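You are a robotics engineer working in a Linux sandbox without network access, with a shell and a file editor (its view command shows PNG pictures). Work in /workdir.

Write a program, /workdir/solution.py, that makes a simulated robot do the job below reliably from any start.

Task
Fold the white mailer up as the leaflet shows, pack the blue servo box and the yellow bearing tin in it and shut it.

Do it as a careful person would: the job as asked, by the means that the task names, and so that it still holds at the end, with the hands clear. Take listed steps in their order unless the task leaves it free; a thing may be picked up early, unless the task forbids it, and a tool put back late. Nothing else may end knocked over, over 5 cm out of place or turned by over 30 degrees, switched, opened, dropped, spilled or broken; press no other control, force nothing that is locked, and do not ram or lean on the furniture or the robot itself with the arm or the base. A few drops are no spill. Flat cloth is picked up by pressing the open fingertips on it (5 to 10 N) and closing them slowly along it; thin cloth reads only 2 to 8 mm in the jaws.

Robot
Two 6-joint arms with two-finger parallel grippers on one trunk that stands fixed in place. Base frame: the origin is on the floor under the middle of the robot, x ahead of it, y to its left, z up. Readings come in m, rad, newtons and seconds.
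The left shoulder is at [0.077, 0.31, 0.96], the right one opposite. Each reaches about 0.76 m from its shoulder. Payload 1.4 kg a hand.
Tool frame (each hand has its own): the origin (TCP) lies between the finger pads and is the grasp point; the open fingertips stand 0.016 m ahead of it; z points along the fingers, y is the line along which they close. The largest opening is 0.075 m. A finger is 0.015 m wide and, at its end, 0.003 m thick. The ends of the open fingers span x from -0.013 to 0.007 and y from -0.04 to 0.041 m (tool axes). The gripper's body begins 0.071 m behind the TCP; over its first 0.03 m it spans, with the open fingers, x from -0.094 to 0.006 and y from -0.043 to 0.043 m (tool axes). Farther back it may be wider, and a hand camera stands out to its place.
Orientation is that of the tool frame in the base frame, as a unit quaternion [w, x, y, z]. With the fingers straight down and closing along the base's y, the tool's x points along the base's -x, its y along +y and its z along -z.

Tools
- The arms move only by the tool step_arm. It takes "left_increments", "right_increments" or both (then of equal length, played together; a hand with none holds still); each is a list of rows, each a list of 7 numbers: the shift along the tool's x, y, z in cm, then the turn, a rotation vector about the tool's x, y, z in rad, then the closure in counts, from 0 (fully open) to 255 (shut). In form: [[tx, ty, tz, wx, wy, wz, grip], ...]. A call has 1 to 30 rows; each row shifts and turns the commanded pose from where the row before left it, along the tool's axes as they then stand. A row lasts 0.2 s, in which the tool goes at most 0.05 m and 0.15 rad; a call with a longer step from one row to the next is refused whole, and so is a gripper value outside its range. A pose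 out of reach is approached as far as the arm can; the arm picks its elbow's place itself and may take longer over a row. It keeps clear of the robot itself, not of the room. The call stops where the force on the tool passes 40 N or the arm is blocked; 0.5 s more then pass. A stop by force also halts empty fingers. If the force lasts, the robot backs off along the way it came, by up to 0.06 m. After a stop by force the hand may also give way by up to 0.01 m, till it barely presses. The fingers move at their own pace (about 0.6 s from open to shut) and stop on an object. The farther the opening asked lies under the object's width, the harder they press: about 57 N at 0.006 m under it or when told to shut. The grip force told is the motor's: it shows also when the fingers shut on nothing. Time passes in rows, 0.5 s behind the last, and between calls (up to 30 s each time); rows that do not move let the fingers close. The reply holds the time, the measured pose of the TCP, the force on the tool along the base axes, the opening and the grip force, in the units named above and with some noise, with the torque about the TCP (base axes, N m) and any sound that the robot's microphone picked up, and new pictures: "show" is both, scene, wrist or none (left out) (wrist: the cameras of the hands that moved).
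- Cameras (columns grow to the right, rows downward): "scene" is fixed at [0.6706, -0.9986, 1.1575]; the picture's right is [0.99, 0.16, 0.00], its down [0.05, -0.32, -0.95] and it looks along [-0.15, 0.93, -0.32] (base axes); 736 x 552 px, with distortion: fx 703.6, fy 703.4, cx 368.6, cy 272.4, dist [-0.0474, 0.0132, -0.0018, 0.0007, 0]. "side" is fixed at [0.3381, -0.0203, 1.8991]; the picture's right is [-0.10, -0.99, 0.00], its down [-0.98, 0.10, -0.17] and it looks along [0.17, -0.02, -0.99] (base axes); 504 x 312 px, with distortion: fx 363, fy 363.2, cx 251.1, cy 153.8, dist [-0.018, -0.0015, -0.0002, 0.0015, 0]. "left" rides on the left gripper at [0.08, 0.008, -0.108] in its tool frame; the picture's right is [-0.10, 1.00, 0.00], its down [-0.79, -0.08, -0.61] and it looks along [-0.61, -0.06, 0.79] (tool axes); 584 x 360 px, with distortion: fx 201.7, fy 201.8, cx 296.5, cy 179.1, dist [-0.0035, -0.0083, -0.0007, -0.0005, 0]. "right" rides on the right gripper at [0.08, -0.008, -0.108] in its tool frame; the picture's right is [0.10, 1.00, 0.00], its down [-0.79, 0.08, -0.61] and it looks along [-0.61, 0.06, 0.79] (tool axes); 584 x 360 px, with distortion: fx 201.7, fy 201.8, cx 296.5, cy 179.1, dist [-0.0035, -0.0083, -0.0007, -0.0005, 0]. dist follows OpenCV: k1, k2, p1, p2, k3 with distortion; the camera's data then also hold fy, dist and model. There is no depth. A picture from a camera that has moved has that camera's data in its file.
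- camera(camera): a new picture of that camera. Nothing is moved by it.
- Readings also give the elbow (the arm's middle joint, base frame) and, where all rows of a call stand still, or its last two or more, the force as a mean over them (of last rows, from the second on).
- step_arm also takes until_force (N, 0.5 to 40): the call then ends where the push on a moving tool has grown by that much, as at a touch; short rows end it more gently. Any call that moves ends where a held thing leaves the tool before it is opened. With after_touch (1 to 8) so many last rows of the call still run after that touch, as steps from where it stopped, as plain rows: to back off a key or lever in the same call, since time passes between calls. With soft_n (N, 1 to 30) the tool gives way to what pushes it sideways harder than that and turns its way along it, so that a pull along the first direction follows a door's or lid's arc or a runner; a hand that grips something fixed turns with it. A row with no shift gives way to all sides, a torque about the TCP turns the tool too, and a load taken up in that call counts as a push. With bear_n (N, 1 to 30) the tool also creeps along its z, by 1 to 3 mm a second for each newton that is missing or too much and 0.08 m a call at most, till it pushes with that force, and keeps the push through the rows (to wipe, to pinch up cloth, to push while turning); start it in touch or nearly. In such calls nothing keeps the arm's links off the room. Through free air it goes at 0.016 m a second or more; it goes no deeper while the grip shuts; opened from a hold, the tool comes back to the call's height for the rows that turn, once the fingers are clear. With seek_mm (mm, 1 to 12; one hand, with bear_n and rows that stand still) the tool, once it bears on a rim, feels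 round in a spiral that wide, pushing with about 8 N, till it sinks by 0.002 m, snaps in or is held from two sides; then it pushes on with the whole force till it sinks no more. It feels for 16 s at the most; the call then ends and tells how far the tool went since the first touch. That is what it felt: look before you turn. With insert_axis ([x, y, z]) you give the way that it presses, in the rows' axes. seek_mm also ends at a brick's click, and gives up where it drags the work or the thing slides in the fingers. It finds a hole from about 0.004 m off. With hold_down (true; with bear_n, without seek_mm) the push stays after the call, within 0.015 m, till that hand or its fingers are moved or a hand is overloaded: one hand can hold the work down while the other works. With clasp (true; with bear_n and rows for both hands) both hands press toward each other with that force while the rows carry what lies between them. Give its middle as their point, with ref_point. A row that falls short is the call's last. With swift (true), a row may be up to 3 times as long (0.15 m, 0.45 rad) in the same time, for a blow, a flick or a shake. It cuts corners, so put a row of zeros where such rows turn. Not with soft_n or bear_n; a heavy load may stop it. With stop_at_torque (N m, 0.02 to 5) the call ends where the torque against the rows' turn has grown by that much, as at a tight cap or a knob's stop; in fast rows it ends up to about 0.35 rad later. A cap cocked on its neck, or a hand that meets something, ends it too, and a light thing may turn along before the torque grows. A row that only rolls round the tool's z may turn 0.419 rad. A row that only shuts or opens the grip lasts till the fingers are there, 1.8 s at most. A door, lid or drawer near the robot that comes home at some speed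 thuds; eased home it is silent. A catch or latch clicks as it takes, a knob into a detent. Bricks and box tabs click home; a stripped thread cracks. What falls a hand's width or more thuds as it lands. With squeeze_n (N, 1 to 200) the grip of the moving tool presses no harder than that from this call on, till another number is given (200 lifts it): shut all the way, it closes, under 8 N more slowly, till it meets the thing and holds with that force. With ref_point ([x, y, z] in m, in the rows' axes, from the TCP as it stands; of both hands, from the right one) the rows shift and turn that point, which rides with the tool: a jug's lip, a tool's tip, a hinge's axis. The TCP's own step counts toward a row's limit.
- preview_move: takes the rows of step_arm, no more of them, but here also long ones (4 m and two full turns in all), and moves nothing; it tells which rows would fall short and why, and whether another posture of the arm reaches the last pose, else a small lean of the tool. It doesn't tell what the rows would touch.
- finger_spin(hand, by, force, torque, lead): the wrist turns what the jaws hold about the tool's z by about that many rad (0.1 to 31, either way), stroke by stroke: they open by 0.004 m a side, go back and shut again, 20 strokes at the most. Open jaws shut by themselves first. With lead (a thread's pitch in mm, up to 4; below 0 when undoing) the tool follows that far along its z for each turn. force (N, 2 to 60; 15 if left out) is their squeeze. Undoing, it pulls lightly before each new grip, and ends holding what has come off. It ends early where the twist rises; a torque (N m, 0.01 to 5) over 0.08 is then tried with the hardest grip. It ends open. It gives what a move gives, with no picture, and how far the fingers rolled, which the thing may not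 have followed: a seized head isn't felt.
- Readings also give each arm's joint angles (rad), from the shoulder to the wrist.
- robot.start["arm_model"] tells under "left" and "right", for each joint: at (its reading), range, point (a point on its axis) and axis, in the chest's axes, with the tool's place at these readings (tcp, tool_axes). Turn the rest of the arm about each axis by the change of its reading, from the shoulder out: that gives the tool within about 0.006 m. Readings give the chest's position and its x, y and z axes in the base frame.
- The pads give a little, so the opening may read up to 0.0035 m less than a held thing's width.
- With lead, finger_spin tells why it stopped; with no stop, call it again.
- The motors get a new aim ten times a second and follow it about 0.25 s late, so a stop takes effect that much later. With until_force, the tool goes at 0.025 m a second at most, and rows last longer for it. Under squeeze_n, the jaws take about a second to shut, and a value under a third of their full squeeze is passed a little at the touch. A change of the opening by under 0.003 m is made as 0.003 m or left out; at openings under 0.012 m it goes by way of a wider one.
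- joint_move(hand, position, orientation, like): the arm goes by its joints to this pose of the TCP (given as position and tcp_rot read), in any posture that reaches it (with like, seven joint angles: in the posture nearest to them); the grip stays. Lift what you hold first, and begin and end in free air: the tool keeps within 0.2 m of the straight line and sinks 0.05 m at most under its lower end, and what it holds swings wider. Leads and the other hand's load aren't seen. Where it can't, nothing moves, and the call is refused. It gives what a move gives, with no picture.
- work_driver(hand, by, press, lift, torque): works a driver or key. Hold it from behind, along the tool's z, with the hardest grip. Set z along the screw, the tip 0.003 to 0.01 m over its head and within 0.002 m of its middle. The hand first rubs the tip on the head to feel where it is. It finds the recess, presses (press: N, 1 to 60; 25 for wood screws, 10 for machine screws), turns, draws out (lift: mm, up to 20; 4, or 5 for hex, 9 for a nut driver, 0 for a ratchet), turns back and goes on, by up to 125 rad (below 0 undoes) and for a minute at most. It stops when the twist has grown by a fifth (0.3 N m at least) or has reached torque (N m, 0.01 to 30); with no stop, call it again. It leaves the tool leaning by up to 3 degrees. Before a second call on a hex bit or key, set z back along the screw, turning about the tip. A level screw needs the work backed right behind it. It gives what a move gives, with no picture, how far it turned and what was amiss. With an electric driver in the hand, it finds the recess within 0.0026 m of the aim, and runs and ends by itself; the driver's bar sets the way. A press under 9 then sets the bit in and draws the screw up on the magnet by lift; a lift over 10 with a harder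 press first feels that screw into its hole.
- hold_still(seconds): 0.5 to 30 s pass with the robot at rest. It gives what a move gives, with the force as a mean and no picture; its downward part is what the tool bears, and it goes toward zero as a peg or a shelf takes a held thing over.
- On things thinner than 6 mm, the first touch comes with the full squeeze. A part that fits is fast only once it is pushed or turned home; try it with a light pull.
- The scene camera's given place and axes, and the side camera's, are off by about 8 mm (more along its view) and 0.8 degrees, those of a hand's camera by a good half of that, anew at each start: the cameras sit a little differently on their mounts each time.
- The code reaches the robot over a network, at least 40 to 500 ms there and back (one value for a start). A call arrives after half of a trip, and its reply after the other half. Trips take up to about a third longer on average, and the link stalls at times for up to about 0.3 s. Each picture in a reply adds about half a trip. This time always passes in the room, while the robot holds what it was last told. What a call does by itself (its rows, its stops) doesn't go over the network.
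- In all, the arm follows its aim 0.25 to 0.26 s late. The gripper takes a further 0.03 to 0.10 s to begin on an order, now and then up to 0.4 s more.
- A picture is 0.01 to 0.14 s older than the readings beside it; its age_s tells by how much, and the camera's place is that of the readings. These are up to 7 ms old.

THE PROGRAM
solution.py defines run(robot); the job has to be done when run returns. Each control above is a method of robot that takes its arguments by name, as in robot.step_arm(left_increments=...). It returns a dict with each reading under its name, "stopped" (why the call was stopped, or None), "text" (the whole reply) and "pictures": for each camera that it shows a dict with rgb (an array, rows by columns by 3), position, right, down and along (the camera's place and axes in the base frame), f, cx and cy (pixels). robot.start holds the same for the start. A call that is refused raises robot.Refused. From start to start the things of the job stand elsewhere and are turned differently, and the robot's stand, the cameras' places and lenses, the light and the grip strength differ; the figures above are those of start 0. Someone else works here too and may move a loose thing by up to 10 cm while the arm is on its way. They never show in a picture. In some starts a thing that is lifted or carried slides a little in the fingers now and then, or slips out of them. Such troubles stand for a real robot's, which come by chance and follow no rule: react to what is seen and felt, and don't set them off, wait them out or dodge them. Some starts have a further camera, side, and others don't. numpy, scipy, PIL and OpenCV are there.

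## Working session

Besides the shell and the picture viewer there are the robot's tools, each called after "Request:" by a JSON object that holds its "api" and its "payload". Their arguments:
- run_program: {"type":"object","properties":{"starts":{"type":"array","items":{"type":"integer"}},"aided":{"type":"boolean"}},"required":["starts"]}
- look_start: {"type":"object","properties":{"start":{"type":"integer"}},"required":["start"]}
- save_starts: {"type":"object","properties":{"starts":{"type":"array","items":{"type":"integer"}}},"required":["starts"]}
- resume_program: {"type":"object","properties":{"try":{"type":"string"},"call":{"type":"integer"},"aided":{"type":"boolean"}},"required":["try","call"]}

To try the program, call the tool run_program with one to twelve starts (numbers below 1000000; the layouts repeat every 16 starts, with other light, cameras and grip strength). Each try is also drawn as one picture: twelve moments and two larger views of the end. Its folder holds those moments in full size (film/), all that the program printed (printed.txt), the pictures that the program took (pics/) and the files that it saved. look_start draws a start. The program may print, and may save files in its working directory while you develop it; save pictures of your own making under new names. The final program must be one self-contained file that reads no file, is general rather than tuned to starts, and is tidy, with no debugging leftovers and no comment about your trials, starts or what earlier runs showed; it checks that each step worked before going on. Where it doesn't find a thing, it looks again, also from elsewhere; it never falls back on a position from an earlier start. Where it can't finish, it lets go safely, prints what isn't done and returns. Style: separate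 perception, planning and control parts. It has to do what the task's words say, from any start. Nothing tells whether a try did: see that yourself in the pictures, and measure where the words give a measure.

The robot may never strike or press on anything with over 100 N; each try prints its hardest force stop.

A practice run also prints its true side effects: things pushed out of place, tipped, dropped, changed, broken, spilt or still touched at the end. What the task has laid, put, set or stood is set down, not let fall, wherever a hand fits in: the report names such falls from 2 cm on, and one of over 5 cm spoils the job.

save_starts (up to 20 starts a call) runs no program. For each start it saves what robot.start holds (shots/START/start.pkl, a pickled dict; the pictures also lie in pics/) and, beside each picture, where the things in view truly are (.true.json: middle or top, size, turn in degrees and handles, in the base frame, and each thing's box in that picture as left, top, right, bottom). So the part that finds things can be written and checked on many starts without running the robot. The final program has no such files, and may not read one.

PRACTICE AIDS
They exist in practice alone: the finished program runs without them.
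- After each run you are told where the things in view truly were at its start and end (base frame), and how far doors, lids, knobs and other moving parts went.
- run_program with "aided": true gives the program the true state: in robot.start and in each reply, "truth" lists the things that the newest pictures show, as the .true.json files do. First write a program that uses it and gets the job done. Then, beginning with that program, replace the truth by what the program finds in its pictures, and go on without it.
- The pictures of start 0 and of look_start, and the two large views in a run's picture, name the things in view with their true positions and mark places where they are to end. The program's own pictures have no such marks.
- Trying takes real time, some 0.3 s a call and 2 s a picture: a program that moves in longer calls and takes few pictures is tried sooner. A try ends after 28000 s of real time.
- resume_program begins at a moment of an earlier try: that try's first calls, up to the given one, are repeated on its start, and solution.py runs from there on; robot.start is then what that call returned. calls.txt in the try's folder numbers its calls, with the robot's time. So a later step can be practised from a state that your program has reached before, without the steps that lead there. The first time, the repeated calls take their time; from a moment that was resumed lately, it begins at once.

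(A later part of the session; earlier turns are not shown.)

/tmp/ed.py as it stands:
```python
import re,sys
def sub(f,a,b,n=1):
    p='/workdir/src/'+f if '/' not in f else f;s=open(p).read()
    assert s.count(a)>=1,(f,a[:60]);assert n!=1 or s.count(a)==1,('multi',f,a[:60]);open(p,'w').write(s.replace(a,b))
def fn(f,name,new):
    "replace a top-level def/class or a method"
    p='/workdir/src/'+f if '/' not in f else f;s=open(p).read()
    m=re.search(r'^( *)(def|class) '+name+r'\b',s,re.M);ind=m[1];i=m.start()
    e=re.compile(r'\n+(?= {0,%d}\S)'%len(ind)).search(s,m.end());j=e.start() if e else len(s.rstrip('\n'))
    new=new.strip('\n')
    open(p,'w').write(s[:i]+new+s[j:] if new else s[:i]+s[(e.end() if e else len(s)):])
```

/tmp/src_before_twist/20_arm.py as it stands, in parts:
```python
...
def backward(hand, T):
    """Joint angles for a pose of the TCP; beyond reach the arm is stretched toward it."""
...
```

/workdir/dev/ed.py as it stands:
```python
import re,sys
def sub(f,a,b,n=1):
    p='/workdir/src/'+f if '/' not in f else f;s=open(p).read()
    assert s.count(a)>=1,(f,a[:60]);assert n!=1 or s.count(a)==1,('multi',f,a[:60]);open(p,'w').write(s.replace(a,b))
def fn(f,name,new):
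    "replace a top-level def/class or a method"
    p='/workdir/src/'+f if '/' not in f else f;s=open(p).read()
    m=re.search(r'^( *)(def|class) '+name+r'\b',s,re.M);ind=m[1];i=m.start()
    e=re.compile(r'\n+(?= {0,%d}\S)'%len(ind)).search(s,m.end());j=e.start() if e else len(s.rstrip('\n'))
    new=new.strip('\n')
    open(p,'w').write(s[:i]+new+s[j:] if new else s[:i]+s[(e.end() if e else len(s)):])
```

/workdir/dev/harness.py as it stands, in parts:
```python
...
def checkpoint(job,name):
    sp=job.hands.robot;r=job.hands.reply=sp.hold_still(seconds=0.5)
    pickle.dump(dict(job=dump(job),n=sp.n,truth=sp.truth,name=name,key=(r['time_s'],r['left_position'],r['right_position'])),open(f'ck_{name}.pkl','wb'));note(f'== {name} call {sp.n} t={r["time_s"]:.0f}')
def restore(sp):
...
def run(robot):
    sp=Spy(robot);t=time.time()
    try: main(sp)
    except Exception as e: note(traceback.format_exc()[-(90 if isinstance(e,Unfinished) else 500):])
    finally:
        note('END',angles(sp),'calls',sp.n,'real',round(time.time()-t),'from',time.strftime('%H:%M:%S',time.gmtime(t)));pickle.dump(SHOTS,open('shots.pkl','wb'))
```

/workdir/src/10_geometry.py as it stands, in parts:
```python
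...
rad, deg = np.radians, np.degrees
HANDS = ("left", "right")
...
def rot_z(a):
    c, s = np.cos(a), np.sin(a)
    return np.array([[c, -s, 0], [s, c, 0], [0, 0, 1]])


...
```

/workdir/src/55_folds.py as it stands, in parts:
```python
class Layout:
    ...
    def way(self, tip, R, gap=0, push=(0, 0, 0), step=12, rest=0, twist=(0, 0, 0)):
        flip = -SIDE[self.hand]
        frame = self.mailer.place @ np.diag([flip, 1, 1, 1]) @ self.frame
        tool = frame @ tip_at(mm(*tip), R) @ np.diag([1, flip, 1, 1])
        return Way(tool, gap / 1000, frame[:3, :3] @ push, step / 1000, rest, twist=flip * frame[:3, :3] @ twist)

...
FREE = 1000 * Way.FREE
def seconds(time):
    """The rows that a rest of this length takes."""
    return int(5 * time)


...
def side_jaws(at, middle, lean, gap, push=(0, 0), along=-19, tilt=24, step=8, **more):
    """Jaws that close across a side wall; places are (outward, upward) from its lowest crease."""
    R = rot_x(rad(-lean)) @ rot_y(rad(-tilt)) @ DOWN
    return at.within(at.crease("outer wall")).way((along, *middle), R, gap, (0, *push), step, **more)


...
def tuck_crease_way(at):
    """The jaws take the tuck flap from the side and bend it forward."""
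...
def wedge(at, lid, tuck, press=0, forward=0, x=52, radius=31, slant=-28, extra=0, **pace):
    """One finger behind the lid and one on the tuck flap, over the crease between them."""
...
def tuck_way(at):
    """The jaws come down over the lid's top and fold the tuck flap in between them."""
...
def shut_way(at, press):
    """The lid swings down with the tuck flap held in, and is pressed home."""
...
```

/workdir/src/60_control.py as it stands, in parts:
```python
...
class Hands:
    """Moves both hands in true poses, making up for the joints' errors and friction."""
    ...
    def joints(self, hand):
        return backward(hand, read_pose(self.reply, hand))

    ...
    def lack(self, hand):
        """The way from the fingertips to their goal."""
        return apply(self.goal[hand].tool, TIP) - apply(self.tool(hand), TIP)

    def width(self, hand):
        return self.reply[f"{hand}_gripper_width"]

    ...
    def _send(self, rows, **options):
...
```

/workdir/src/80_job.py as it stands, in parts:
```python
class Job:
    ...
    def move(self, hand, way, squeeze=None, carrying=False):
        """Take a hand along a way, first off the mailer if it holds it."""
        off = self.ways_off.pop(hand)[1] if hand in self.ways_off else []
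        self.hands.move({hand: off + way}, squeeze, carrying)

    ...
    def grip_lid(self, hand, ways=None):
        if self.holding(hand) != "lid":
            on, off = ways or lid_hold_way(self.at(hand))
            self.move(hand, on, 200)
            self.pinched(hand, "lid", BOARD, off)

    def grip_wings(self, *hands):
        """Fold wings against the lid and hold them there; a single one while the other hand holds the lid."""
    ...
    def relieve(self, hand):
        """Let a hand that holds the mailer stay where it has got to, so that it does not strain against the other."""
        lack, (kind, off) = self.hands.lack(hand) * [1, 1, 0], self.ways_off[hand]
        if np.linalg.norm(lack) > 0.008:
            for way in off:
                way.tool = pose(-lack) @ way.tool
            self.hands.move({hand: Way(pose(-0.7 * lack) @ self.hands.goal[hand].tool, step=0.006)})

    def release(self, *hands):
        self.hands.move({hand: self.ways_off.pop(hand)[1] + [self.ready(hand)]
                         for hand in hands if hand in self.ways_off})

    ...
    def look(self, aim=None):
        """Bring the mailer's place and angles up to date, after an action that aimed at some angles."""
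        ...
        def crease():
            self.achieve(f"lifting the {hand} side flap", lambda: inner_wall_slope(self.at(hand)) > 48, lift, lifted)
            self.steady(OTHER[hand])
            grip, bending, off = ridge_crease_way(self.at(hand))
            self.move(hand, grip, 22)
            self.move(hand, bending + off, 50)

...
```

Request:
{"api": "resume_program", "payload": {"try": "117_start18", "call": 226, "aided": true}}

```text
start 18: the program ran to its end; ended at 893 s after 50 calls; force stops 1, the hardest at 40 N; side effects: parcel is still touched; picture: runs/119_start18/film.png
truly, at the start (base frame, m): white mailer middle [0.41, 0.05, 0.741], turned -77.0 degrees; blue servo box middle [0.467, 0.336, 0.75], turned -33.0 degrees; white mailer inside top [0.414, 0.051, 0.743], turned -77.0 degrees; yellow bearing tin middle [0.488, -0.346, 0.748], turned 44.0 degrees; white mailer right front ear middle [0.354, -0.086, 0.741], turned to -0.0 degrees (shut 90.0, open 0.0); white mailer right outer wall middle [0.438, -0.075, 0.741], turned to -0.0 degrees (shut 90.0, open 0.0); white mailer right wall top middle [0.445, -0.107, 0.741], turned to 0.0 degrees (shut 90.0, open 0.0); white mailer front wall middle [0.326, 0.031, 0.741], turned to 0.0 degrees (shut 90.0, open 0.0); white mailer right inner wall middle [0.453, -0.138, 0.741], turned to 0.0 degrees (shut 90.0, open 0.0); white mailer right back ear middle [0.519, -0.048, 0.741], turned to 0.0 degrees (shut 90.0, open 0.0); white mailer back wall middle [0.494, 0.069, 0.741], turned to -0.0 degrees (shut 90.0, open 0.0); white mailer left front ear middle [0.301, 0.148, 0.741], turned to -0.0 degrees (shut 90.0, open 0.0); white mailer left outer wall middle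 [0.381, 0.175, 0.741], turned to -0.0 degrees (shut 90.0, open 0.0); white mailer right lid wing middle [0.601, -0.018, 0.741], turned to 0.0 degrees (shut 90.0, open 0.0); white mailer left inner wall middle [0.367, 0.238, 0.741], turned to 0.0 degrees (shut 90.0, open 0.0); white mailer left wall top middle [0.374, 0.207, 0.741], turned to 0.0 degrees (shut 90.0, open 0.0)
truly, at the end (base frame, m): white mailer middle [0.432, 0.004, 0.741], turned -93.0 degrees; blue servo box middle [0.473, 0.424, 0.75], turned 18.0 degrees; white mailer inside top [0.436, 0.004, 0.743], turned -93.0 degrees; yellow bearing tin middle [0.472, -0.409, 0.748], turned 27.0 degrees; white mailer right back ear middle [0.465, -0.096, 0.774], turned to 83.4 degrees (shut 90.0, open 0.0); white mailer right front ear middle [0.387, -0.091, 0.775], turned to 84.2 degrees (shut 90.0, open 0.0); white mailer right outer wall middle [0.425, -0.114, 0.763], turned to 47.2 degrees (shut 90.0, open 0.0); white mailer back wall middle [0.495, 0.0, 0.77], turned to 77.7 degrees (shut 90.0, open 0.0); white mailer front wall middle [0.368, 0.008, 0.77], turned to 75.4 degrees (shut 90.0, open 0.0); white mailer right wall top middle [0.424, -0.134, 0.788], turned to 52.2 degrees (shut 90.0, open 0.0); white mailer right inner wall middle [0.425, -0.122, 0.818], turned to 13.3 degrees (shut 90.0, open 0.0); white mailer left inner wall middle [0.442, 0.181, 0.775], turned to 52.1 degrees (shut 90.0, open 0.0); white mailer lid middle [0.512, -0.001, 0.853], turned to 0.5 degrees (shut 90.0, open 0.0); white mailer right lid wing middle [0.506, -0.109, 0.854], turned to 0.2 degrees (shut 90.0, open 0.0); white mailer left lid wing middle [0.514, 0.108, 0.855], turned to 12.1 degrees (shut 90.0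, open 0.0); white mailer left back ear middle [0.476, 0.099, 0.774], turned to 84.7 degrees (shut 90.0, open 0.0)
truly, parts that move: white mailer right front ear turns from 90 (shut) to 0 (open) degrees: -0 at the start, -22.4 to 95.8 on the way, 84.2 at the end; white mailer right outer wall turns from 90 (shut) to 0 (open) degrees: -0 at the start, -0.1 to 90.9 on the way, 47.2 at the end; white mailer right wall top turns from 90 (shut) to 0 (open) degrees: 0 at the start, 0 to 72.4 on the way, 52.2 at the end; white mailer front wall turns from 90 (shut) to 0 (open) degrees: 0 at the start, 0 to 143.1 on the way, 75.4 at the end; white mailer right inner wall turns from 90 (shut) to 0 (open) degrees: 0 at the start, -0.2 to 49.5 on the way, 13.3 at the end; white mailer right back ear turns from 90 (shut) to 0 (open) degrees: 0 at the start, -20.6 to 94.5 on the way, 83.4 at the end; white mailer back wall turns from 90 (shut) to 0 (open) degrees: -0 at the start, -0.1 to 145.7 on the way, 77.7 at the end; white mailer left front ear turns from 90 (shut) to 0 (open) degrees: -0 at the start, -22.4 to 82.5 on the way, 82.3 at the end
```

```bash
cd /workdir/dev; ./lg 119 1 150
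```

```text
resumed /workdir/runs/117_start18/ck_ears.pkl 0.0009
 228 lift r[225 -19 82] w11/0 F4 ROW=35 @431,4,-93
LOOK 232 [0] q0.33 ROW=35 @420,-0,-94
 234 crease r[153 -38 7] w6/23 F13 ROW=0 RWT=72 RIW=6 @432,4,-93
 236 crease r[164 -44 99] w35/0 F5 ROW=14 RWT=53 RIW=14
LOOK 240 [1] q0.32 ROW=14 RWT=42 @420,0,-94 ERR RIW:14>27
 241 stand_up r[211 -23 66] w0/39 F3 g[213 -19 70] @432,4,-93
 242 stand_up r[197 -20 24] w0/39 F2 g[198 -19 28]
 243 stand_up r[187 -21 6] w0/40 F2 g[188 -19 8]
 244 stand_up r[161 -20 8] w0/40 F4 g[164 -19 8]
 245 stand_up r[149 -19 8] w0/39 F3 g[152 -19 9] ROW=17
 246 stand_up r[143 -18 20] w0/39 F4 g[145 -19 19] ROW=29
 247 stand_up r[136 -18 33] w0/39 F4 g[136 -19 34] ROW=43
 248 stand_up r[123 -17 44] w0/40 F4 g[121 -19 46] ROW=64
 249 stand_up r[103 -17 50] w0/39 F4 g[102 -19 52] RFE=96 RBE=94 ROW=91 RWT=50
 250 stand_up r[123 -20 42] w0/39 F3 g[123 -19 45] RFE=84 RBE=84 ROW=62
 251 stand_up r[141 -21 24] w0/40 F2 g[141 -19 26] ROW=47
 252 stand_up r[202 -20 68] w0/40 F1 g[203 -19 70]
LOOK 256 [2] q0.35 ROW=47 @420,1,-94
 257 release l[-193 -27 138] w0/42 F1 @432,4,-93
 258 press r[33 6 10] w0/39 F22 RWT=52
 260 lift l[-228 -23 83] w11/0 F5 LOW=8 LIW=46
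LOOK 264 [3] q0.39 LOW=11 LIW=39 @418,-2,-94 ERR RIW:13>25
 266 lift l[-225 -27 82] w11/0 F2 LIW=50 @432,4,-93
LOOK 270 [4] q0.35 @419,-1,-94 ERR RIW:13>24
 272 lift l[-226 -26 82] w11/0 F3 @432,4,-93
LOOK 276 [5] q0.34 @419,-2,-94
 in achieve
 raise Unfinished(goal)
<run_path>.Unfinished: folding the left outer wall

END FW=75 BW=78 LFE=82 LBE=85 LLW=12 LOW=7 LIW=52 RFE=84 RBE=83 ROW=47 RWT=52 RIW=13 @432,4,-93 calls 276 real 187 from 01:04:11
```

```bash
cd /workdir/dev; cat > e1.py <<'E'
from ed import *
F='55_folds.py';J='80_job.py'
fn(F,'side_stand_way','')
fn(F,'side_lift_way','''
def side_finger(at, spot, angle=0, push=(0, 0), lean=55, **pace):
    """Shut fingertips at a spot that turns with the outer wall, as their push does."""
    turn = rot_z(rad(angle))[:2, :2]
    return side_jaws(at, turn @ spot + [0, 1.5], lean, 0, turn @ push, tilt=angle / 4, **pace)


def side_lift_way(at):
    """A finger slips under the raised inner wall and bends the outer wall's crease.

    It bears on the inner wall's root, as that crease would give way otherwise.
    """
    return [side_finger(at, (145, 70), lean=50, step=FREE), side_finger(at, (142, 27), lean=50, step=25),
            side_finger(at, (138, 8), lean=50), side_finger(at, (100, 8), 0, (-0.5, 0), lean=50),
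            side_finger(at, (72, 8), 0, (-1.5, 0.3), rest=1),
            *[side_finger(at, (72, 7), angle, (-1.2, push), lean=58, rest=rest)
              for angle, push, rest in ((12, 1.8, 1), (30, 1.3, 0), (50, 1.2, 0), (70, 1.2, 5))],
            side_finger(at, (76, 0), 45, step=15), side_finger(at, (80, 0), 28, step=15), side_finger(at, (125, 85), lean=45, step=20)]


def side_stand_way(at):
    """A finger slips under the outer wall's ridge and pushes the wall upright, from where it springs back half way."""
    return [side_finger(at, (115, 70), step=FREE), side_finger(at, (100, 27), step=25), side_finger(at, (90, 7)),
            side_finger(at, (66, 7), 0, (-0.5, 0)), side_finger(at, (54, 8), 0, (-1.2, 0.3), rest=1),
            *[side_finger(at, (50, -4.5), angle, (0, push), rest=rest) for angle, push, rest in (
                (25, 1.2, 0), (45, 1.2, 0), (68, 1.5, 0), (90, 2.2, seconds(2)), (65, 0, 0), (35, 0, 0))],
            side_finger(at, (105, 70), step=25)]
''')
E
python3 e1.py
cat > x.py <<'E'
CFG.update(verbose=True, stop='sides',fine=('lift',))
E
./mk dev/x.py
```

```text
(no output)
```

Request:
{"api": "resume_program", "payload": {"try": "117_start18", "call": 226, "aided": true}}

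```text
start 18: the program ran to its end; ended at 1009 s after 79 calls; force stops 0; side effects: parcel is still touched; picture: runs/120_start18/film.png
truly, at the start (base frame, m): white mailer middle [0.41, 0.05, 0.741], turned -77.0 degrees; blue servo box middle [0.467, 0.336, 0.75], turned -33.0 degrees; white mailer inside top [0.414, 0.051, 0.743], turned -77.0 degrees; yellow bearing tin middle [0.488, -0.346, 0.748], turned 44.0 degrees; white mailer right front ear middle [0.354, -0.086, 0.741], turned to -0.0 degrees (shut 90.0, open 0.0); white mailer right outer wall middle [0.438, -0.075, 0.741], turned to -0.0 degrees (shut 90.0, open 0.0); white mailer right wall top middle [0.445, -0.107, 0.741], turned to 0.0 degrees (shut 90.0, open 0.0); white mailer front wall middle [0.326, 0.031, 0.741], turned to 0.0 degrees (shut 90.0, open 0.0); white mailer right inner wall middle [0.453, -0.138, 0.741], turned to 0.0 degrees (shut 90.0, open 0.0); white mailer right back ear middle [0.519, -0.048, 0.741], turned to 0.0 degrees (shut 90.0, open 0.0); white mailer back wall middle [0.494, 0.069, 0.741], turned to -0.0 degrees (shut 90.0, open 0.0); white mailer left front ear middle [0.301, 0.148, 0.741], turned to -0.0 degrees (shut 90.0, open 0.0); white mailer left outer wall middle [0.381, 0.175, 0.741], turned to -0.0 degrees (shut 90.0, open 0.0); white mailer right lid wing middle [0.601, -0.018, 0.741], turned to 0.0 degrees (shut 90.0, open 0.0); white mailer left inner wall middle [0.367, 0.238, 0.741], turned to 0.0 degrees (shut 90.0, open 0.0); white mailer left wall top middle [0.374, 0.207, 0.741], turned to 0.0 degrees (shut 90.0, open 0.0)
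truly, at the end (base frame, m): white mailer middle [0.432, 0.005, 0.741], turned -93.0 degrees; blue servo box middle [0.473, 0.424, 0.75], turned 18.0 degrees; yellow bearing tin middle [0.472, -0.409, 0.748], turned 27.0 degrees; white mailer right back ear middle [0.465, -0.095, 0.774], turned to 83.3 degrees (shut 90.0, open 0.0); white mailer right front ear middle [0.387, -0.09, 0.775], turned to 84.1 degrees (shut 90.0, open 0.0); white mailer back wall middle [0.495, 0.001, 0.77], turned to 77.6 degrees (shut 90.0, open 0.0); white mailer right outer wall middle [0.425, -0.114, 0.763], turned to 46.7 degrees (shut 90.0, open 0.0); white mailer front wall middle [0.369, 0.008, 0.77], turned to 75.4 degrees (shut 90.0, open 0.0); white mailer right wall top middle [0.424, -0.134, 0.788], turned to 42.2 degrees (shut 90.0, open 0.0); white mailer right inner wall middle [0.425, -0.122, 0.818], turned to 25.2 degrees (shut 90.0, open 0.0); white mailer left inner wall middle [0.44, 0.131, 0.814], turned to 28.1 degrees (shut 90.0, open 0.0); white mailer left wall top middle [0.441, 0.145, 0.786], turned to 47.7 degrees (shut 90.0, open 0.0); white mailer lid middle [0.513, 0.0, 0.853], turned to 0.4 degrees (shut 90.0, open 0.0); white mailer right lid wing middle [0.507, -0.108, 0.854], turned to 0.1 degrees (shut 90.0, open 0.0); white mailer left lid wing middle [0.515, 0.108, 0.855], turned to 12.1 degrees (shut 90.0, open 0.0); white mailer left back ear middle [0.476, 0.099, 0.774], turned to 85.0 degrees (shut 90.0, open 0.0)
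truly, parts that move: white mailer right front ear turns from 90 (shut) to 0 (open) degrees: -0 at the start, -0 to 93.1 on the way, 84.1 at the end; white mailer right outer wall turns from 90 (shut) to 0 (open) degrees: -0 at the start, -0.1 to 90.3 on the way, 46.7 at the end; white mailer right wall top turns from 90 (shut) to 0 (open) degrees: 0 at the start, 0 to 65.3 on the way, 42.2 at the end; white mailer front wall turns from 90 (shut) to 0 (open) degrees: 0 at the start, 0 to 75.4 on the way, 75.4 at the end; white mailer right inner wall turns from 90 (shut) to 0 (open) degrees: 0 at the start, 0 to 37.9 on the way, 25.2 at the end; white mailer right back ear turns from 90 (shut) to 0 (open) degrees: 0 at the start, 0 to 92 on the way, 83.3 at the end; white mailer back wall turns from 90 (shut) to 0 (open) degrees: -0 at the start, -0 to 77.7 on the way, 77.6 at the end; white mailer left front ear turns from 90 (shut) to 0 (open) degrees: -0 at the start, -0 to 87.8 on the way, 82.5 at the end
```

```bash
cd /workdir/dev; ./lg 120 1 150
```

```text
resumed /workdir/runs/117_start18/ck_ears.pkl 0.0009
 227 lift r[244 -18 71] w0/31 F5 g[244 -18 71] @431,4,-93
 228 lift r[240 -18 29] w0/32 F0 g[241 -18 29]
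 229 lift r[236 -20 10] w0/31 F1 g[237 -18 10]
 230 lift r[199 -17 9] w0/32 F4 g[199 -18 10] RIW=27
 231 lift r[168 -20 10] w0/31 F3 g[171 -18 10] ROW=6 RWT=8 RIW=38
 232 lift r[165 -20 22] w0/31 F6 g[168 -18 23] ROW=18 RWT=5 RIW=26
 233 lift r[156 -18 42] w0/32 F6 g[158 -18 44] ROW=36
 234 lift r[140 -18 59] w0/31 F7 g[140 -18 61] ROW=55
 235 lift r[118 -18 71] w0/31 F3 g[118 -18 72] ROW=76
 236 lift r[154 -19 52] w0/32 F3 g[153 -18 55] ROW=42
 237 lift r[170 -20 37] w0/32 F5 g[170 -18 39] ROW=37
 238 lift r[222 -18 86] w0/31 F2 g[224 -18 86]
LOOK 242 [0] q0.36 ROW=38 @419,-1,-94
 244 crease r[156 -38 7] w3/19 F16 ROW=-0 RWT=64 RIW=12 @432,4,-93
 246 crease r[162 -43 99] w35/0 F2 ROW=13 RWT=44 RIW=26
LOOK 250 [1] q0.34 ROW=13 RWT=44 @419,-1,-94
 252 stand_up r[203 -20 71] w0/37 F3 ROW=47 @432,4,-93
LOOK 256 [2] q0.34 ROW=46 @420,1,-94
 257 release l[-194 -29 138] w0/42 F3 @432,4,-93
 258 press r[32 6 10] w0/37 F22
 259 lift l[-249 -25 71] w0/42 F6 g[-244 -18 71]
 260 lift l[-246 -28 30] w0/41 F4 g[-241 -18 29]
 261 lift l[-241 -28 9] w0/41 F3 g[-237 -18 10]
 262 lift l[-202 -28 6] w0/41 F5 g[-199 -19 10]
 263 lift l[-175 -26 9] w0/42 F2 g[-171 -19 10] LIW=45
 264 lift l[-170 -26 22] w0/42 F3 g[-168 -19 23] LOW=11
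 265 lift l[-163 -25 39] w0/41 F4 g[-158 -19 44] LOW=24 LWT=5
 266 lift l[-145 -24 57] w0/42 F6 g[-140 -19 61] LOW=46
 267 lift l[-121 -24 68] w0/41 F4 g[-118 -19 72] LOW=70 LIW=41
 268 lift l[-157 -25 53] w0/41 F4 g[-153 -19 55] LOW=38 LWT=2 LIW=37
 269 lift l[-174 -25 37] w0/42 F4 g[-170 -19 39] LOW=34
 270 lift l[-228 -25 86] w0/41 F2 g[-224 -18 86]
LOOK 274 [3] q0.37 LOW=35 LIW=38 @419,0,-94
 276 crease l[-161 -41 6] w5/22 F13 LOW=-0 LWT=12 LIW=67 @432,4,-93
 278 crease l[-168 -49 98] w35/0 F3 LOW=18 LWT=19 LIW=36
LOOK 282 [4] q0.40 LOW=18 LWT=19 @420,0,-94
 284 crease l[-161 -43 7] w4/22 F17 LOW=-0 LWT=32 LIW=46 @432,4,-93
 286 crease l[-168 -48 97] w35/0 F4 LOW=11 LIW=36
LOOK 290 [5] q0.39 LOW=10 LWT=36 @420,0,-94
 292 crease l[-159 -44 6] w4/22 F14 LOW=-0 LWT=44 @432,5,-93
 294 crease l[-168 -48 98] w35/0 F3 LOW=10 LWT=48 LIW=28
LOOK 298 [6] q0.39 @420,0,-94
 300 stand_up l[-209 -23 70] w0/42 F4 LBE=88 LOW=44 @432,5,-93
LOOK 304 [7] q0.36 LOW=43 @420,0,-94
== sides call 305 t=1009
END FW=75 BW=78 LFE=82 LBE=85 LLW=12 LOW=44 LWT=48 LIW=28 RFE=84 RBE=83 ROW=47 RWT=42 RIW=25 @432,5,-93 calls 305 real 382 from 01:09:04
```

```bash
cd /workdir; cat src/20_arm.py src/70_survey.py
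```

```text
# ======================================================================================
# Arm model
# ======================================================================================

DOWN = np.diag([-1.0, 1.0, -1.0])
JOINT_LOW = np.array([-2.583, -1.536, 0.39, -1.536, 0.035, -2.059])
JOINT_HIGH = np.array([3.019, 2.059, 3.054, 1.536, 3.107, 2.059])
JOINT_STIFFNESS = np.array([80.0, 80.0, 80.0, 10.0, 10.0, 10.0])
JOINT_FLEX = np.array([0.002, 0.002, 0.001, 0.008, 0.01, 0.008])
JOINT_FRICTION = rad(np.array([0.25, 0.65, 0.45, 0.4, 0.35, 0.35]))
UPPER_ARM, FOREARM, FOREARM_BEND = 0.264, np.hypot(0.245, 0.06), np.arctan2(0.06, 0.245)
WRIST_LINK = 0.074
WRIST_TO_TCP = mm(44, 0, 166.3)
TIP = mm(0, 0, 16)
OPENING = 0.075


def arm_root(hand):
    return np.array([0.06, -0.3 * SIDE[hand], 0.96])


def arm_chain(hand, q):
    """The TCP's pose, and a point on and the direction of each joint's axis."""
    s, root = SIDE[hand], arm_root(hand)
    R1 = rot_z(s * q[0])
    shoulder = root + 0.02 * R1[:, 0]
    elbow = shoulder + UPPER_ARM * (R1 @ rot_y(q[1]))[:, 2]
    wrist = elbow + FOREARM * (R1 @ rot_y(q[1] + q[2] - FOREARM_BEND))[:, 2]
    R4 = R1 @ rot_y(q[1] + q[2] + q[3] - np.pi)
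    centre = wrist - WRIST_LINK * R4[:, 2]
    R5 = R4 @ rot_x(-s * (q[4] - np.pi / 2))
    R = R5 @ rot_z(-s * q[5]) @ DOWN
    points = np.array([root, shoulder, elbow, wrist, centre, centre])
    axes = np.array([[0, 0, s], R1[:, 1], R1[:, 1], R1[:, 1], -s * R4[:, 0], -s * R5[:, 2]])
    return pose(centre + R @ WRIST_TO_TCP, R), points, axes


def forward(hand, q):
    return arm_chain(hand, q)[0]


def backward(hand, T):
    """Joint angles for a pose of the TCP; beyond reach the arm is stretched toward it."""
    s = SIDE[hand]
    centre = T[:3, 3] - T[:3, :3] @ WRIST_TO_TCP - arm_root(hand)
    swing = np.arctan2(centre[1], centre[0])
    M = rot_z(-swing) @ T[:3, :3] @ DOWN
    pitch, roll = np.arctan2(M[0, 2], M[2, 2]), np.arctan2(M[1, 0], M[1, 1])
    lean = -np.arcsin(np.clip(M[1, 2], -1, 1))
    r = np.hypot(centre[0], centre[1]) - 0.02 + WRIST_LINK * np.sin(pitch)
    z = centre[2] + WRIST_LINK * np.cos(pitch)
    cosine = (r * r + z * z - UPPER_ARM**2 - FOREARM**2) / (2 * UPPER_ARM * FOREARM)
    bend = np.arccos(np.clip(cosine, -1, 1))
    q2 = np.arctan2(r, z) - np.arctan2(FOREARM * np.sin(bend), UPPER_ARM + FOREARM * np.cos(bend))
    q3 = bend + FOREARM_BEND
    return np.array([s * swing, q2, q3, pitch + np.pi - q2 - q3, np.pi / 2 - s * lean, -s * roll])


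def joint_room(q):
    """The least distance of any joint from its end."""
    return min((q - JOINT_LOW).min(), (JOINT_HIGH - q).min())


def joint_load(hand, q, force, torque):
    """The joint torques that exert a force with the fingertips, and a torque about them."""
    tool, points, axes = arm_chain(hand, q)
    return np.cross(axes, apply(tool, TIP) - points) @ force + axes @ torque


def weight_load(hand, q):
    """The joint torques from the arm's own weight."""
    T, points, axes = arm_chain(hand, q)
    masses = np.array([1.47, 0.98, 0.47, 0.4, 0.6])
    centres = np.array([(points[1] + points[2]) / 2, (points[2] + points[3]) / 2,
                        0.3 * points[3] + 0.7 * points[4],
                        points[4] + 0.03 * T[:3, 2], points[4] + 0.09 * T[:3, 2]])
    borne = np.arange(1, 6)[None, :] >= np.arange(6)[:, None]
    moment = ((centres[None] - points[:, None]) * (borne * masses)[..., None]).sum(1)
    return 9.81 * (axes[:, 1] * moment[:, 0] - axes[:, 0] * moment[:, 1])


class ArmModel:
    """Where a hand and its camera truly are for given motor readings.

    The errors are rows of six: joint offsets, sag per newton metre, gain, the play in
    the gears, the place of the arm's root, and the camera's seat on the hand.
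    """

    SPREAD = np.array([[0.03] * 6,
                       [0.001, 0.002, 0.002, 0.015, 0.015, 0.001],
                       [0.006] * 6,
                       [0.002, 0.001, 0.001, 0.001, 0.001, 0.001],
                       [0.004] * 3 + [0.004] * 3,
                       [0.007] * 3 + [0.008] * 3])
    MIDDLE = np.array([0.6, 1.0, 1.3, 0.9, np.pi / 2, 0.0])

    def __init__(self, hand, seat):
        self.hand, self.seat = hand, seat
        self.errors = np.zeros((6, 6))

    def _joint_error(self, q, heading, load=None):
        offset, sag, gain, play = self.errors[:4]
        load = weight_load(self.hand, q) if load is None else load
        return offset + sag * load + gain * (q - self.MIDDLE) + play * heading

    def _root(self):
        root = pose(arm_root(self.hand))
        return root @ nudge(self.errors[4]) @ inverse(root)

    def tool(self, q, heading=0.0, load=None):
        return self._root() @ forward(self.hand, q + self._joint_error(q, heading, load))

    def camera_in_tool(self):
        return pose(self.errors[5, :3]) @ self.seat @ pose(R=rot_exp(self.errors[5, 3:]))

    def joints(self, T, heading=0.0):
        """The motor readings at which the TCP truly has this pose."""
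        wanted = backward(self.hand, inverse(self._root()) @ T)
        q = wanted - self.errors[0]
        return wanted - self._joint_error(q, heading)

    def within_reach(self, T):
        """The pose itself or, past a joint's end, the nearest one with the fingertips in place."""
        q, low, high = self.joints(T), JOINT_LOW + 0.02, JOINT_HIGH - 0.02
        if joint_room(q) > 0.02:
            return T

        def misfit(q):
            near = self.tool(q)
            return np.concatenate([30 * (apply(near, TIP) - apply(T, TIP)), rot_log(near[:3, :3].T @ T[:3, :3])])

        start = np.clip(q, low + 0.001, high - 0.001)
        return self.tool(least_squares(misfit, start, bounds=(low, high), max_nfev=15).x)


def park_pose(hand):
    return pose((0.25, -0.40 * SIDE[hand], 0.96), DOWN)


def lookout_pose(hand):
    return pose((0.44, -0.33 * SIDE[hand], 0.98), leaning(0, 15))


def survey_poses(arm, blank, count, start):
    """Varied poses from which a hand's camera sees the blank, each reachable from the last."""
    chance = np.random.default_rng(0)
    middle = apply(blank, mm(0, 30, 0))
    poses, last = [], start
    for _ in range(20000):
        p = middle + [chance.uniform(-0.13, 0.08), chance.uniform(-0.13, 0.13), chance.uniform(0.06, 0.16)]
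        bearing = np.arctan2(*(p - arm_root(arm.hand))[1::-1])
        lean, swing = chance.uniform(-45, 20), chance.uniform(-45, 45)
        roll = chance.uniform(20, 95) * (-1)**len(poses)
        tool = pose(p, rot_z(bearing) @ rot_y(rad(lean)) @ rot_x(rad(swing)) @ rot_z(rad(roll)) @ DOWN)
        eye, sight = apply(tool, mm(80, 0, -108)), tool[:3, :3] @ [-0.45, 0, 0.89]
        spot = eye + sight * (TABLE_Z - eye[2]) / min(sight[2], -0.1)
        low = apply(tool, [mm(-95, -70, -55), mm(-95, 70, -55), mm(100, 0, -110)])[:, 2].min()
        if sight[2] > -0.7 or np.linalg.norm(spot - middle) > 0.08 or low < TABLE_Z + 0.06 or p[0] > 0.52:
            continue
        if ease(arm, [blend(last, tool, t) for t in np.linspace(1, 0.1, 10)]) > 1:
            poses.append(tool)
            last = tool
            if len(poses) == count:
                break
    return poses


def sight_blank(hands):
    """The flat blank's rough place, and the room's cameras' pictures and sightings of it."""
    views = {name: hands.look(name) for name in hands.cameras if name not in HANDS}
    blank, match = search_blank(views.values())
    if match < 0.2:
        blank, match = search_blank([*views.values(), *map(hands.look, HANDS)])
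    if match < 0.2:
        raise Hindered("no camera shows it")
    sightings = {name: Sighting(view, search_blank([view], blank)[0]) for name, view in views.items()}
    return blank, views, {name: seen for name, seen in sightings.items() if seen.count}


def has_moved(views, before, after):
    """Whether the blank lies elsewhere in the pictures of the room's cameras."""
    shifts = [np.linalg.norm(views[name].project(RIM, before[name].camera) - views[name].project(RIM, after[name].camera), axis=1).mean()
              for name in before if name in after]
    return max(shifts, default=0) > 1.2


def look_round(hands, hand, blank):
    """Pictures of the blank from many poses of one hand, with the joints' readings and headings."""
    shots, lags = [], []
    hover = pose((0.33, -0.2 * SIDE[hand], 0.9), DOWN)
    hands.move({hand: hover})
    for tool in survey_poses(hands.arms[hand], blank, 8, hover):
        hands.move({hand: Way(tool, rest=1)})
        shots.append((hands.look(hand), hands.joints(hand), hands.heading[hand].copy()))
        lags.append((backward(hand, hands.command[hand]) - hands.joints(hand)) * hands.heading[hand])
    hands.friction[hand] = (np.median(lags, 0) + JOINT_FRICTION) / 2
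    hands.move({hand: [hover, park_pose(hand)]})
    return shots


def survey(hands):
    """Find the flat blank and learn from it where hands and cameras truly are.

    Returns the blank's place and all the pictures taken, with their true poses.
    """
    hands.move({hand: Way(park_pose(hand), OPENING) for hand in HANDS})
    blank, views, sightings = sight_blank(hands)
    places, records, fingertips, shots = [blank], [], {}, {}
    for hand in HANDS:
        for _ in range(3):
            shots[hand], before = look_round(hands, hand, places[-1]), sightings
            blank, views, sightings = sight_blank(hands)
            if not has_moved(views, before, sightings):
                break
            places.append(blank)
        for view, q, heading in shots[hand]:
            seen = Sighting(view, search_blank([view], places[-1])[0])
            if seen.count:
                records.append((hand, q, heading, seen, len(places) - 1))
        pixels = find_fingertips([view for view, *_ in shots[hand]], hands.arms[hand].seat)
        if pixels is not None:
            fingertips[hand] = (shots[hand][0][0], pixels)
    places, misfits = calibrate(hands.arms, records, fingertips, places)
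    hands.recalibrated()
    for hand in HANDS:
        if sum(record[0] == hand and misfit < 7 for record, misfit in zip(records, misfits)) < 4:
            raise Hindered(f"the {hand} hand's pictures of it disagree")
    for name, seen in sightings.items():
        hands.fixed[name] = views[name].pose = places[-1] @ seen.camera
    for hand, arm in hands.arms.items():
        for view, q, heading in shots[hand]:
            view.pose = arm.tool(q, heading) @ arm.camera_in_tool()
    pictures = [view for hand in HANDS for view, *_ in shots[hand]] + [views[name] for name in sightings]
    return places[-1], pictures + [hands.look(hand) for hand in HANDS]
```

```bash
cd /workdir/dev; cat >> harness.py <<'E'
LAGS=[];_send=Hands._send
def _send2(self,rows,**o):
    ok=_send(self,rows,**o)
    for h in rows: LAGS.append(dict(hand=h,ok=ok,tag=self.robot.tag,n=self.robot.n,cmd=backward(h,self.command[h]),aim=self.aim[h].copy(),heading=self.heading[h].copy(),q=self.joints(h),push=self.goal[h].push,twist=self.goal[h].twist,lack=self.lack(h),friction=self.friction[h].copy(),opening=self.goal[h].opening,width=self.width(h),last=np.array(rows[h][-3:])))
    return ok
Hands._send=_send2
E
sed -i "s/pickle.dump(SHOTS,open('shots.pkl','wb'))/pickle.dump(LAGS,open('lags.pkl','wb'));pickle.dump(SHOTS,open('shots.pkl','wb'))/" harness.py
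cat > x.py <<'E'
CFG.update(verbose=True, both=True)
E
./mk dev/x.py
```

```text
(no output)
```

Request:
{"api": "resume_program", "payload": {"try": "117_start19", "call": 341, "aided": true}}

```text
start 19: the program ran to its end; ended at 1447 s after 67 calls; force stops 0; side effects: none; picture: runs/121_start19/film.png
truly, at the start (base frame, m): white mailer middle [0.394, -0.128, 0.741], turned 23.0 degrees; blue servo box middle [0.42, 0.22, 0.75], turned -29.0 degrees; white mailer inside top [0.393, -0.125, 0.743], turned 23.0 degrees; yellow bearing tin middle [0.482, -0.361, 0.748], turned 75.0 degrees; white mailer lid middle [0.327, 0.028, 0.741], turned to -0.0 degrees (shut 90.0, open 0.0); white mailer left lid wing middle [0.227, -0.014, 0.741], turned to 0.0 degrees (shut 90.0, open 0.0); white mailer tuck flap middle [0.295, 0.102, 0.741], turned to -0.0 degrees (shut 90.0, open 0.0); white mailer back wall middle [0.36, -0.049, 0.741], turned to -0.0 degrees (shut 90.0, open 0.0); white mailer left back ear middle [0.251, -0.098, 0.741], turned to 0.0 degrees (shut 90.0, open 0.0); white mailer right lid wing middle [0.427, 0.072, 0.741], turned to 0.0 degrees (shut 90.0, open 0.0); white mailer right back ear middle [0.471, -0.003, 0.741], turned to 0.0 degrees (shut 90.0, open 0.0); white mailer left outer wall middle [0.277, -0.179, 0.741], turned to -0.0 degrees (shut 90.0, open 0.0); white mailer left wall top middle [0.247, -0.192, 0.741], turned to -0.0 degrees (shut 90.0, open 0.0); white mailer left inner wall middle [0.217, -0.205, 0.741], turned to -0.0 degrees (shut 90.0, open 0.0); white mailer right outer wall middle [0.512, -0.078, 0.741], turned to -0.0 degrees (shut 90.0, open 0.0); white mailer left front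 ear middle [0.318, -0.254, 0.741], turned to -0.0 degrees (shut 90.0, open 0.0)
truly, at the end (base frame, m): white mailer middle [0.394, 0.012, 0.741], turned -80.0 degrees; blue servo box middle [0.383, 0.049, 0.753], turned 9.0 degrees; white mailer inside top [0.398, 0.013, 0.743], turned -80.0 degrees; yellow bearing tin middle [0.38, -0.021, 0.751], turned 68.0 degrees; white mailer right lid wing middle [0.407, -0.069, 0.821], turned to 103.0 degrees (shut 90.0, open 0.0); white mailer right wall top middle [0.41, -0.082, 0.801], turned to 86.8 degrees (shut 90.0, open 0.0); white mailer left lid wing middle [0.379, 0.093, 0.821], turned to 103.2 degrees (shut 90.0, open 0.0); white mailer left wall top middle [0.377, 0.106, 0.801], turned to 81.2 degrees (shut 90.0, open 0.0); white mailer right outer wall middle [0.411, -0.085, 0.771], turned to 89.5 degrees (shut 90.0, open 0.0); white mailer right inner wall middle [0.409, -0.078, 0.772], turned to 92.5 degrees (shut 90.0, open 0.0); white mailer left outer wall middle [0.377, 0.109, 0.771], turned to 89.6 degrees (shut 90.0, open 0.0); white mailer left inner wall middle [0.378, 0.102, 0.773], turned to 98.0 degrees (shut 90.0, open 0.0); white mailer tuck flap middle [0.341, 0.003, 0.866], turned to 55.4 degrees (shut 90.0, open 0.0); white mailer lid middle [0.407, 0.014, 0.836], turned to 47.9 degrees (shut 90.0, open 0.0); white mailer front wall middle [0.338, 0.002, 0.771], turned to 90.9 degrees (shut 90.0, open 0.0); mailer leaflet middle [0.796, -0.168, 0.873], turned -90.0 degrees
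truly, parts that move: white mailer lid turns from 90 (shut) to 0 (open) degrees: -0 at the start, -0.9 to 85.9 on the way, 47.9 at the end; white mailer left lid wing turns from 90 (shut) to 0 (open) degrees: 0 at the start, 0 to 172 on the way, 103.2 at the end; white mailer tuck flap turns from 90 (shut) to 0 (open) degrees: -0 at the start, -1.2 to 115.7 on the way, 55.4 at the end; white mailer back wall turns from 90 (shut) to 0 (open) degrees: -0 at the start, -0 to 91.3 on the way, 91.3 at the end; white mailer left back ear turns from 90 (shut) to 0 (open) degrees: 0 at the start, 0 to 89.5 on the way, 89.5 at the end; white mailer right lid wing turns from 90 (shut) to 0 (open) degrees: 0 at the start, 0 to 172 on the way, 103 at the end; white mailer right back ear turns from 90 (shut) to 0 (open) degrees: 0 at the start, 0 to 0 on the way, 0 at the end; white mailer left outer wall turns from 90 (shut) to 0 (open) degrees: -0 at the start, -0 to 89.6 on the way, 89.6 at the end
```

```bash
cd /workdir/dev; ./lg 121 1 170
```

```text
resumed /workdir/runs/117_start19/ck_pack.pkl 0.0011
 342 grip_lid l[-62 58 122] w2/50 F2 r[108 -38 156] w0/30 F3 LLW=3 @380,15,-87
 345 crease_tuck l[-61 58 123] w2/50 F2 r[177 40 199] w30/0 F4 TF=36 @382,16,-86
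LOOK 349 [0] q0.27 TF=34 @392,7,-88
 350 grip_wings l[-63 58 123] w2/50 F1 r[120 92 117] w16/0 F4 @381,15,-87
 352 grip_wings l[-61 59 123] w2/50 F2 r[43 55 118] w9/17 F2 RLW=172 @381,16,-86
 353 grip_wings l[-123 83 122] w17/0 F4 r[43 56 118] w8/15 F2 LLW=10 @382,17,-88
 355 grip_wings l[-45 55 122] w9/30 F2 r[42 55 118] w8/16 F2 LLW=172 @384,15,-87
 356 release l[-46 55 122] w8/27 F2 r[183 -31 136] w24/0 F2 RLW=103 @385,13,-85
LOOK 360 [1] q0.26 LLW=175 RLW=104 @396,4,-86
 362 close l[-46 53 122] w8/26 F2 r[46 52 167] w35/1 F9 TF=96 @385,13,-85
 363 close l[-46 53 122] w8/27 F3 r[46 52 167] w35/1 F8 TF=100
 364 close l[-46 53 122] w8/27 F2 r[46 51 161] w35/2 F8 TF=116
 365 close l[-46 53 122] w8/26 F2 r[47 47 159] w35/2 F10
 366 release l[-192 -7 141] w24/0 F4 r[50 33 153] w35/4 F11 L=10 LLW=108 @386,9,-80
 #367 row 28 (right hand): the held thing left the tool
 369 close l[-192 -17 140] w0/0 F2 r[95 -70 132] w55/0 F1 L=48 TF=55 LLW=103 @394,12,-80
LOOK 374 [2] q0.47 L=48 TF=56 LLW=103 @403,7,-82 ERR place-5,1,-0.3
 375 grip_wings l[-128 87 120] w16/0 F3 r[187 -48 139] w0/0 F2 @394,12,-80
 376 grip_wings l[-127 87 120] w16/0 F3 r[123 85 114] w16/0 F5
 378 grip_wings l[-49 52 120] w0/38 F2 r[43 54 117] w0/38 F4
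While folding the lid's wings: the wing is not in the left jaws.
 379 back_off l[-109 53 184] w20/0 F3 r[43 53 117] w0/38 F3
 380 back_off l[-109 54 184] w20/0 F2 r[106 52 180] w20/0 F3
LOOK 385 [3] q0.46 @403,6,-82
 386 grip_wings l[-127 87 118] w16/0 F3 r[187 -30 139] w0/10 F1 @394,12,-80
 387 grip_wings l[-127 87 119] w16/0 F4 r[125 84 114] w16/0 F6
 389 grip_wings l[-48 52 120] w0/39 F3 r[44 52 116] w0/0 F3
While folding the lid's wings: the wing is not in the left jaws.
 390 back_off l[-107 53 185] w20/0 F3 r[44 53 116] w0/0 F3
 391 back_off l[-107 53 185] w20/0 F1 r[106 49 177] w20/0 F3
LOOK 396 [4] q0.44 @403,6,-82
 397 grip_wings l[-127 87 120] w16/0 F2 r[189 -30 138] w0/0 F1 @394,12,-80
 398 grip_wings l[-127 87 120] w16/0 F4 r[123 84 113] w16/0 F4
 400 grip_wings l[-49 52 120] w0/0 F2 r[44 55 116] w0/0 F1
While folding the lid's wings: the wing is not in the left jaws.
 402 back_off l[-111 52 185] w20/0 F2 r[44 54 116] w0/0 F1
 403 back_off l[-110 52 185] w20/0 F2 r[104 52 176] w20/0 F2
LOOK 408 [5] q0.45 @403,6,-82
046, in achieve
 raise Unfinished(goal)
<run_path>.Unfinished: folding the lid's wings

END FW=91 BW=91 L=48 TF=55 LFE=90 LBE=90 LLW=103 LOW=90 LWT=81 LIW=98 RFE=90 RBE=90 RLW=103 ROW=90 RWT=87 RIW=92 @394,12,-80 calls 408 real 366 from 01:16:55
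```

```bash
cd /workdir/dev; cat > x.py <<'E'
CFG.update(verbose=True)
def main(sp):
    job,name=restore(sp);CFG['job']=job;self=job
    if name=='pack':
        self.grip_lid("left")
        self.move("right", tuck_crease_way(self.at("right")), 200)
        self.look({"tuck flap": 36})
        self.grip_wings('right');self.grip_wings('left')
        for hand in HANDS: self.relieve(hand)
        self.release("right");self.look({"left lid wing": 172, "right lid wing": 103})
        checkpoint(job,'wings')
    CFG.update(fine=('main',),pics=('scene',))
    at, press = self.at("right"), 5
    self.move("right", tuck_way(at), 10)
    while self.hands.lack("right")[2] < -0.007 and press < 11:
        press += 2
        self.move("right", [wedge(at, 0, 110, press, rest=2)])
    self.release("left")
    self.move("right", shut_way(at, press))
    self.look({"lid": 90, "tuck flap": 88, "left lid wing": 100})
    checkpoint(job,'closed')
E
./mk dev/x.py
```

```text
(no output)
```

Request:
{"api": "resume_program", "payload": {"try": "117_start19", "call": 341, "aided": true}}

```text
start 19: the program ran to its end; ended at 1366 s after 74 calls; force stops 0; side effects: none; picture: runs/122_start19/film.png
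truly, at the start (base frame, m): white mailer middle [0.394, -0.128, 0.741], turned 23.0 degrees; blue servo box middle [0.42, 0.22, 0.75], turned -29.0 degrees; white mailer inside top [0.393, -0.125, 0.743], turned 23.0 degrees; yellow bearing tin middle [0.482, -0.361, 0.748], turned 75.0 degrees; white mailer lid middle [0.327, 0.028, 0.741], turned to -0.0 degrees (shut 90.0, open 0.0); white mailer left lid wing middle [0.227, -0.014, 0.741], turned to 0.0 degrees (shut 90.0, open 0.0); white mailer tuck flap middle [0.295, 0.102, 0.741], turned to -0.0 degrees (shut 90.0, open 0.0); white mailer back wall middle [0.36, -0.049, 0.741], turned to -0.0 degrees (shut 90.0, open 0.0); white mailer left back ear middle [0.251, -0.098, 0.741], turned to 0.0 degrees (shut 90.0, open 0.0); white mailer right lid wing middle [0.427, 0.072, 0.741], turned to 0.0 degrees (shut 90.0, open 0.0); white mailer right back ear middle [0.471, -0.003, 0.741], turned to 0.0 degrees (shut 90.0, open 0.0); white mailer left outer wall middle [0.277, -0.179, 0.741], turned to -0.0 degrees (shut 90.0, open 0.0); white mailer left wall top middle [0.247, -0.192, 0.741], turned to -0.0 degrees (shut 90.0, open 0.0); white mailer left inner wall middle [0.217, -0.205, 0.741], turned to -0.0 degrees (shut 90.0, open 0.0); white mailer right outer wall middle [0.512, -0.078, 0.741], turned to -0.0 degrees (shut 90.0, open 0.0); white mailer left front ear middle [0.318, -0.254, 0.741], turned to -0.0 degrees (shut 90.0, open 0.0)
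truly, at the end (base frame, m): white mailer middle [0.396, 0.011, 0.741], turned -79.0 degrees; blue servo box middle [0.386, 0.046, 0.753], turned 10.0 degrees; yellow bearing tin middle [0.385, -0.021, 0.751], turned 69.0 degrees; white mailer left wall top middle [0.378, 0.104, 0.801], turned to 81.2 degrees (shut 90.0, open 0.0); white mailer left lid wing middle [0.378, 0.091, 0.818], turned to 103.2 degrees (shut 90.0, open 0.0); white mailer right lid wing middle [0.41, -0.07, 0.818], turned to 103.0 degrees (shut 90.0, open 0.0); white mailer right wall top middle [0.415, -0.082, 0.801], turned to 86.8 degrees (shut 90.0, open 0.0); white mailer left outer wall middle [0.377, 0.108, 0.771], turned to 89.6 degrees (shut 90.0, open 0.0); white mailer right outer wall middle [0.415, -0.086, 0.771], turned to 89.5 degrees (shut 90.0, open 0.0); white mailer left inner wall middle [0.378, 0.101, 0.773], turned to 98.0 degrees (shut 90.0, open 0.0); white mailer right inner wall middle [0.414, -0.079, 0.772], turned to 92.5 degrees (shut 90.0, open 0.0); white mailer tuck flap middle [0.341, 0.0, 0.859], turned to 55.5 degrees (shut 90.0, open 0.0); white mailer lid middle [0.407, 0.013, 0.834], turned to 51.1 degrees (shut 90.0, open 0.0); white mailer front wall middle [0.341, 0.0, 0.771], turned to 90.9 degrees (shut 90.0, open 0.0); white mailer back wall middle [0.451, 0.022, 0.771], turned to 91.3 degrees (shut 90.0, open 0.0); mailer leaflet middle [0.796, -0.168, 0.873], turned -90.0 degrees
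truly, parts that move: white mailer lid turns from 90 (shut) to 0 (open) degrees: -0 at the start, -0.8 to 85.7 on the way, 51.1 at the end; white mailer left lid wing turns from 90 (shut) to 0 (open) degrees: 0 at the start, 0 to 172 on the way, 103.2 at the end; white mailer tuck flap turns from 90 (shut) to 0 (open) degrees: -0 at the start, -1.2 to 115.7 on the way, 55.5 at the end; white mailer back wall turns from 90 (shut) to 0 (open) degrees: -0 at the start, -0 to 91.3 on the way, 91.3 at the end; white mailer left back ear turns from 90 (shut) to 0 (open) degrees: 0 at the start, 0 to 89.5 on the way, 89.5 at the end; white mailer right lid wing turns from 90 (shut) to 0 (open) degrees: 0 at the start, 0 to 172 on the way, 103 at the end; white mailer right back ear turns from 90 (shut) to 0 (open) degrees: 0 at the start, 0 to 0 on the way, 0 at the end; white mailer left outer wall turns from 90 (shut) to 0 (open) degrees: -0 at the start, -0 to 89.6 on the way, 89.6 at the end
```

```bash
cd /workdir/dev; ./lg 122 9 170
```

```text
 355 grip_wings l[-44 55 122] w9/29 F1 r[43 54 118] w8/15 F2 LLW=172 @386,15,-86
 356 release r[183 -34 136] w21/0 F3 RLW=103 @387,13,-84
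LOOK 360 [1] q0.29 LLW=174 RLW=102 @398,4,-86
== wings call 361 t=1280
 362 main r[196 31 167] w0/0 F8 g[200 31 170] @387,12,-84
 364 main r[148 77 200] w24/0 F5 g[150 74 204]
 366 main r[50 77 202] w24/0 F5 g[52 75 204]
 368 main r[48 57 188] w31/0 F4 g[52 52 186] TF=44
 370 main r[48 53 180] w40/0 F5 g[52 48 173] TF=62
 372 main r[46 56 174] w43/0 F6 g[52 47 162] TF=72
 374 main r[45 52 171] w35/1 F7 g[52 45 153] TF=85
 376 main r[45 52 170] w35/1 F10 TF=92
 377 main r[45 53 166] w35/1 F11 TF=108
 378 main r[45 49 161] w35/2 F10 TF=116
 379 release l[-193 -6 142] w24/0 F1 L=12 LLW=107 @389,9,-79
 380 main r[47 14 145] w36/6 F13 g[51 26 149] L=22
 382 main r[47 3 137] w36/6 F7 g[50 14 144] L=31
 384 main r[47 -11 124] w35/5 F3 g[48 -2 134] L=42
 #386 row 5 (right hand): the held thing left the tool
 387 main r[44 -24 118] w35/2 F1 g[47 -16 121] L=49 TF=106 LLW=103 @390,7,-79
 #389 row 1 (right hand): the held thing left the tool
 390 main r[45 -35 103] w35/1 F2 g[44 -28 106] L=59 TF=100 @391,9,-79
 392 main r[46 -42 92] w35/2 F4 g[45 -35 94] L=65 TF=95 @394,12,-79
 394 main r[46 -48 80] w34/0 F4 g[47 -42 82] L=72 TF=89 @395,13,-79
 396 main r[45 -49 88] w40/0 F1 g[47 -48 85] TF=69 @396,13,-79
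 398 main r[44 -54 90] w55/0 F1 g[46 -59 87] @396,13,-78
 400 main r[46 -58 78] w55/0 F3 g[45 -63 77] L=81
 402 main r[43 -54 70] w55/0 F7 g[45 -65 63] L=85 TF=58
 404 main r[44 -55 69] w55/0 F9 g[45 -65 63] TF=54
 406 main r[43 -62 87] w54/0 F2 g[45 -65 83] L=75
 408 main r[92 -70 132] w54/0 F2 g[92 -70 133] L=51 @396,11,-79
LOOK 414 [23] q0.47 L=50 TF=58 LLW=104 @406,7,-81 ERR place-5,2,-0.0
== closed call 415 t=1366
END FW=91 BW=91 L=51 TF=56 LFE=90 LBE=90 LLW=103 LOW=90 LWT=81 LIW=98 RFE=90 RBE=90 RLW=103 ROW=90 RWT=87 RIW=92 @396,11,-79 calls 415 real 319 from 01:25:36
```

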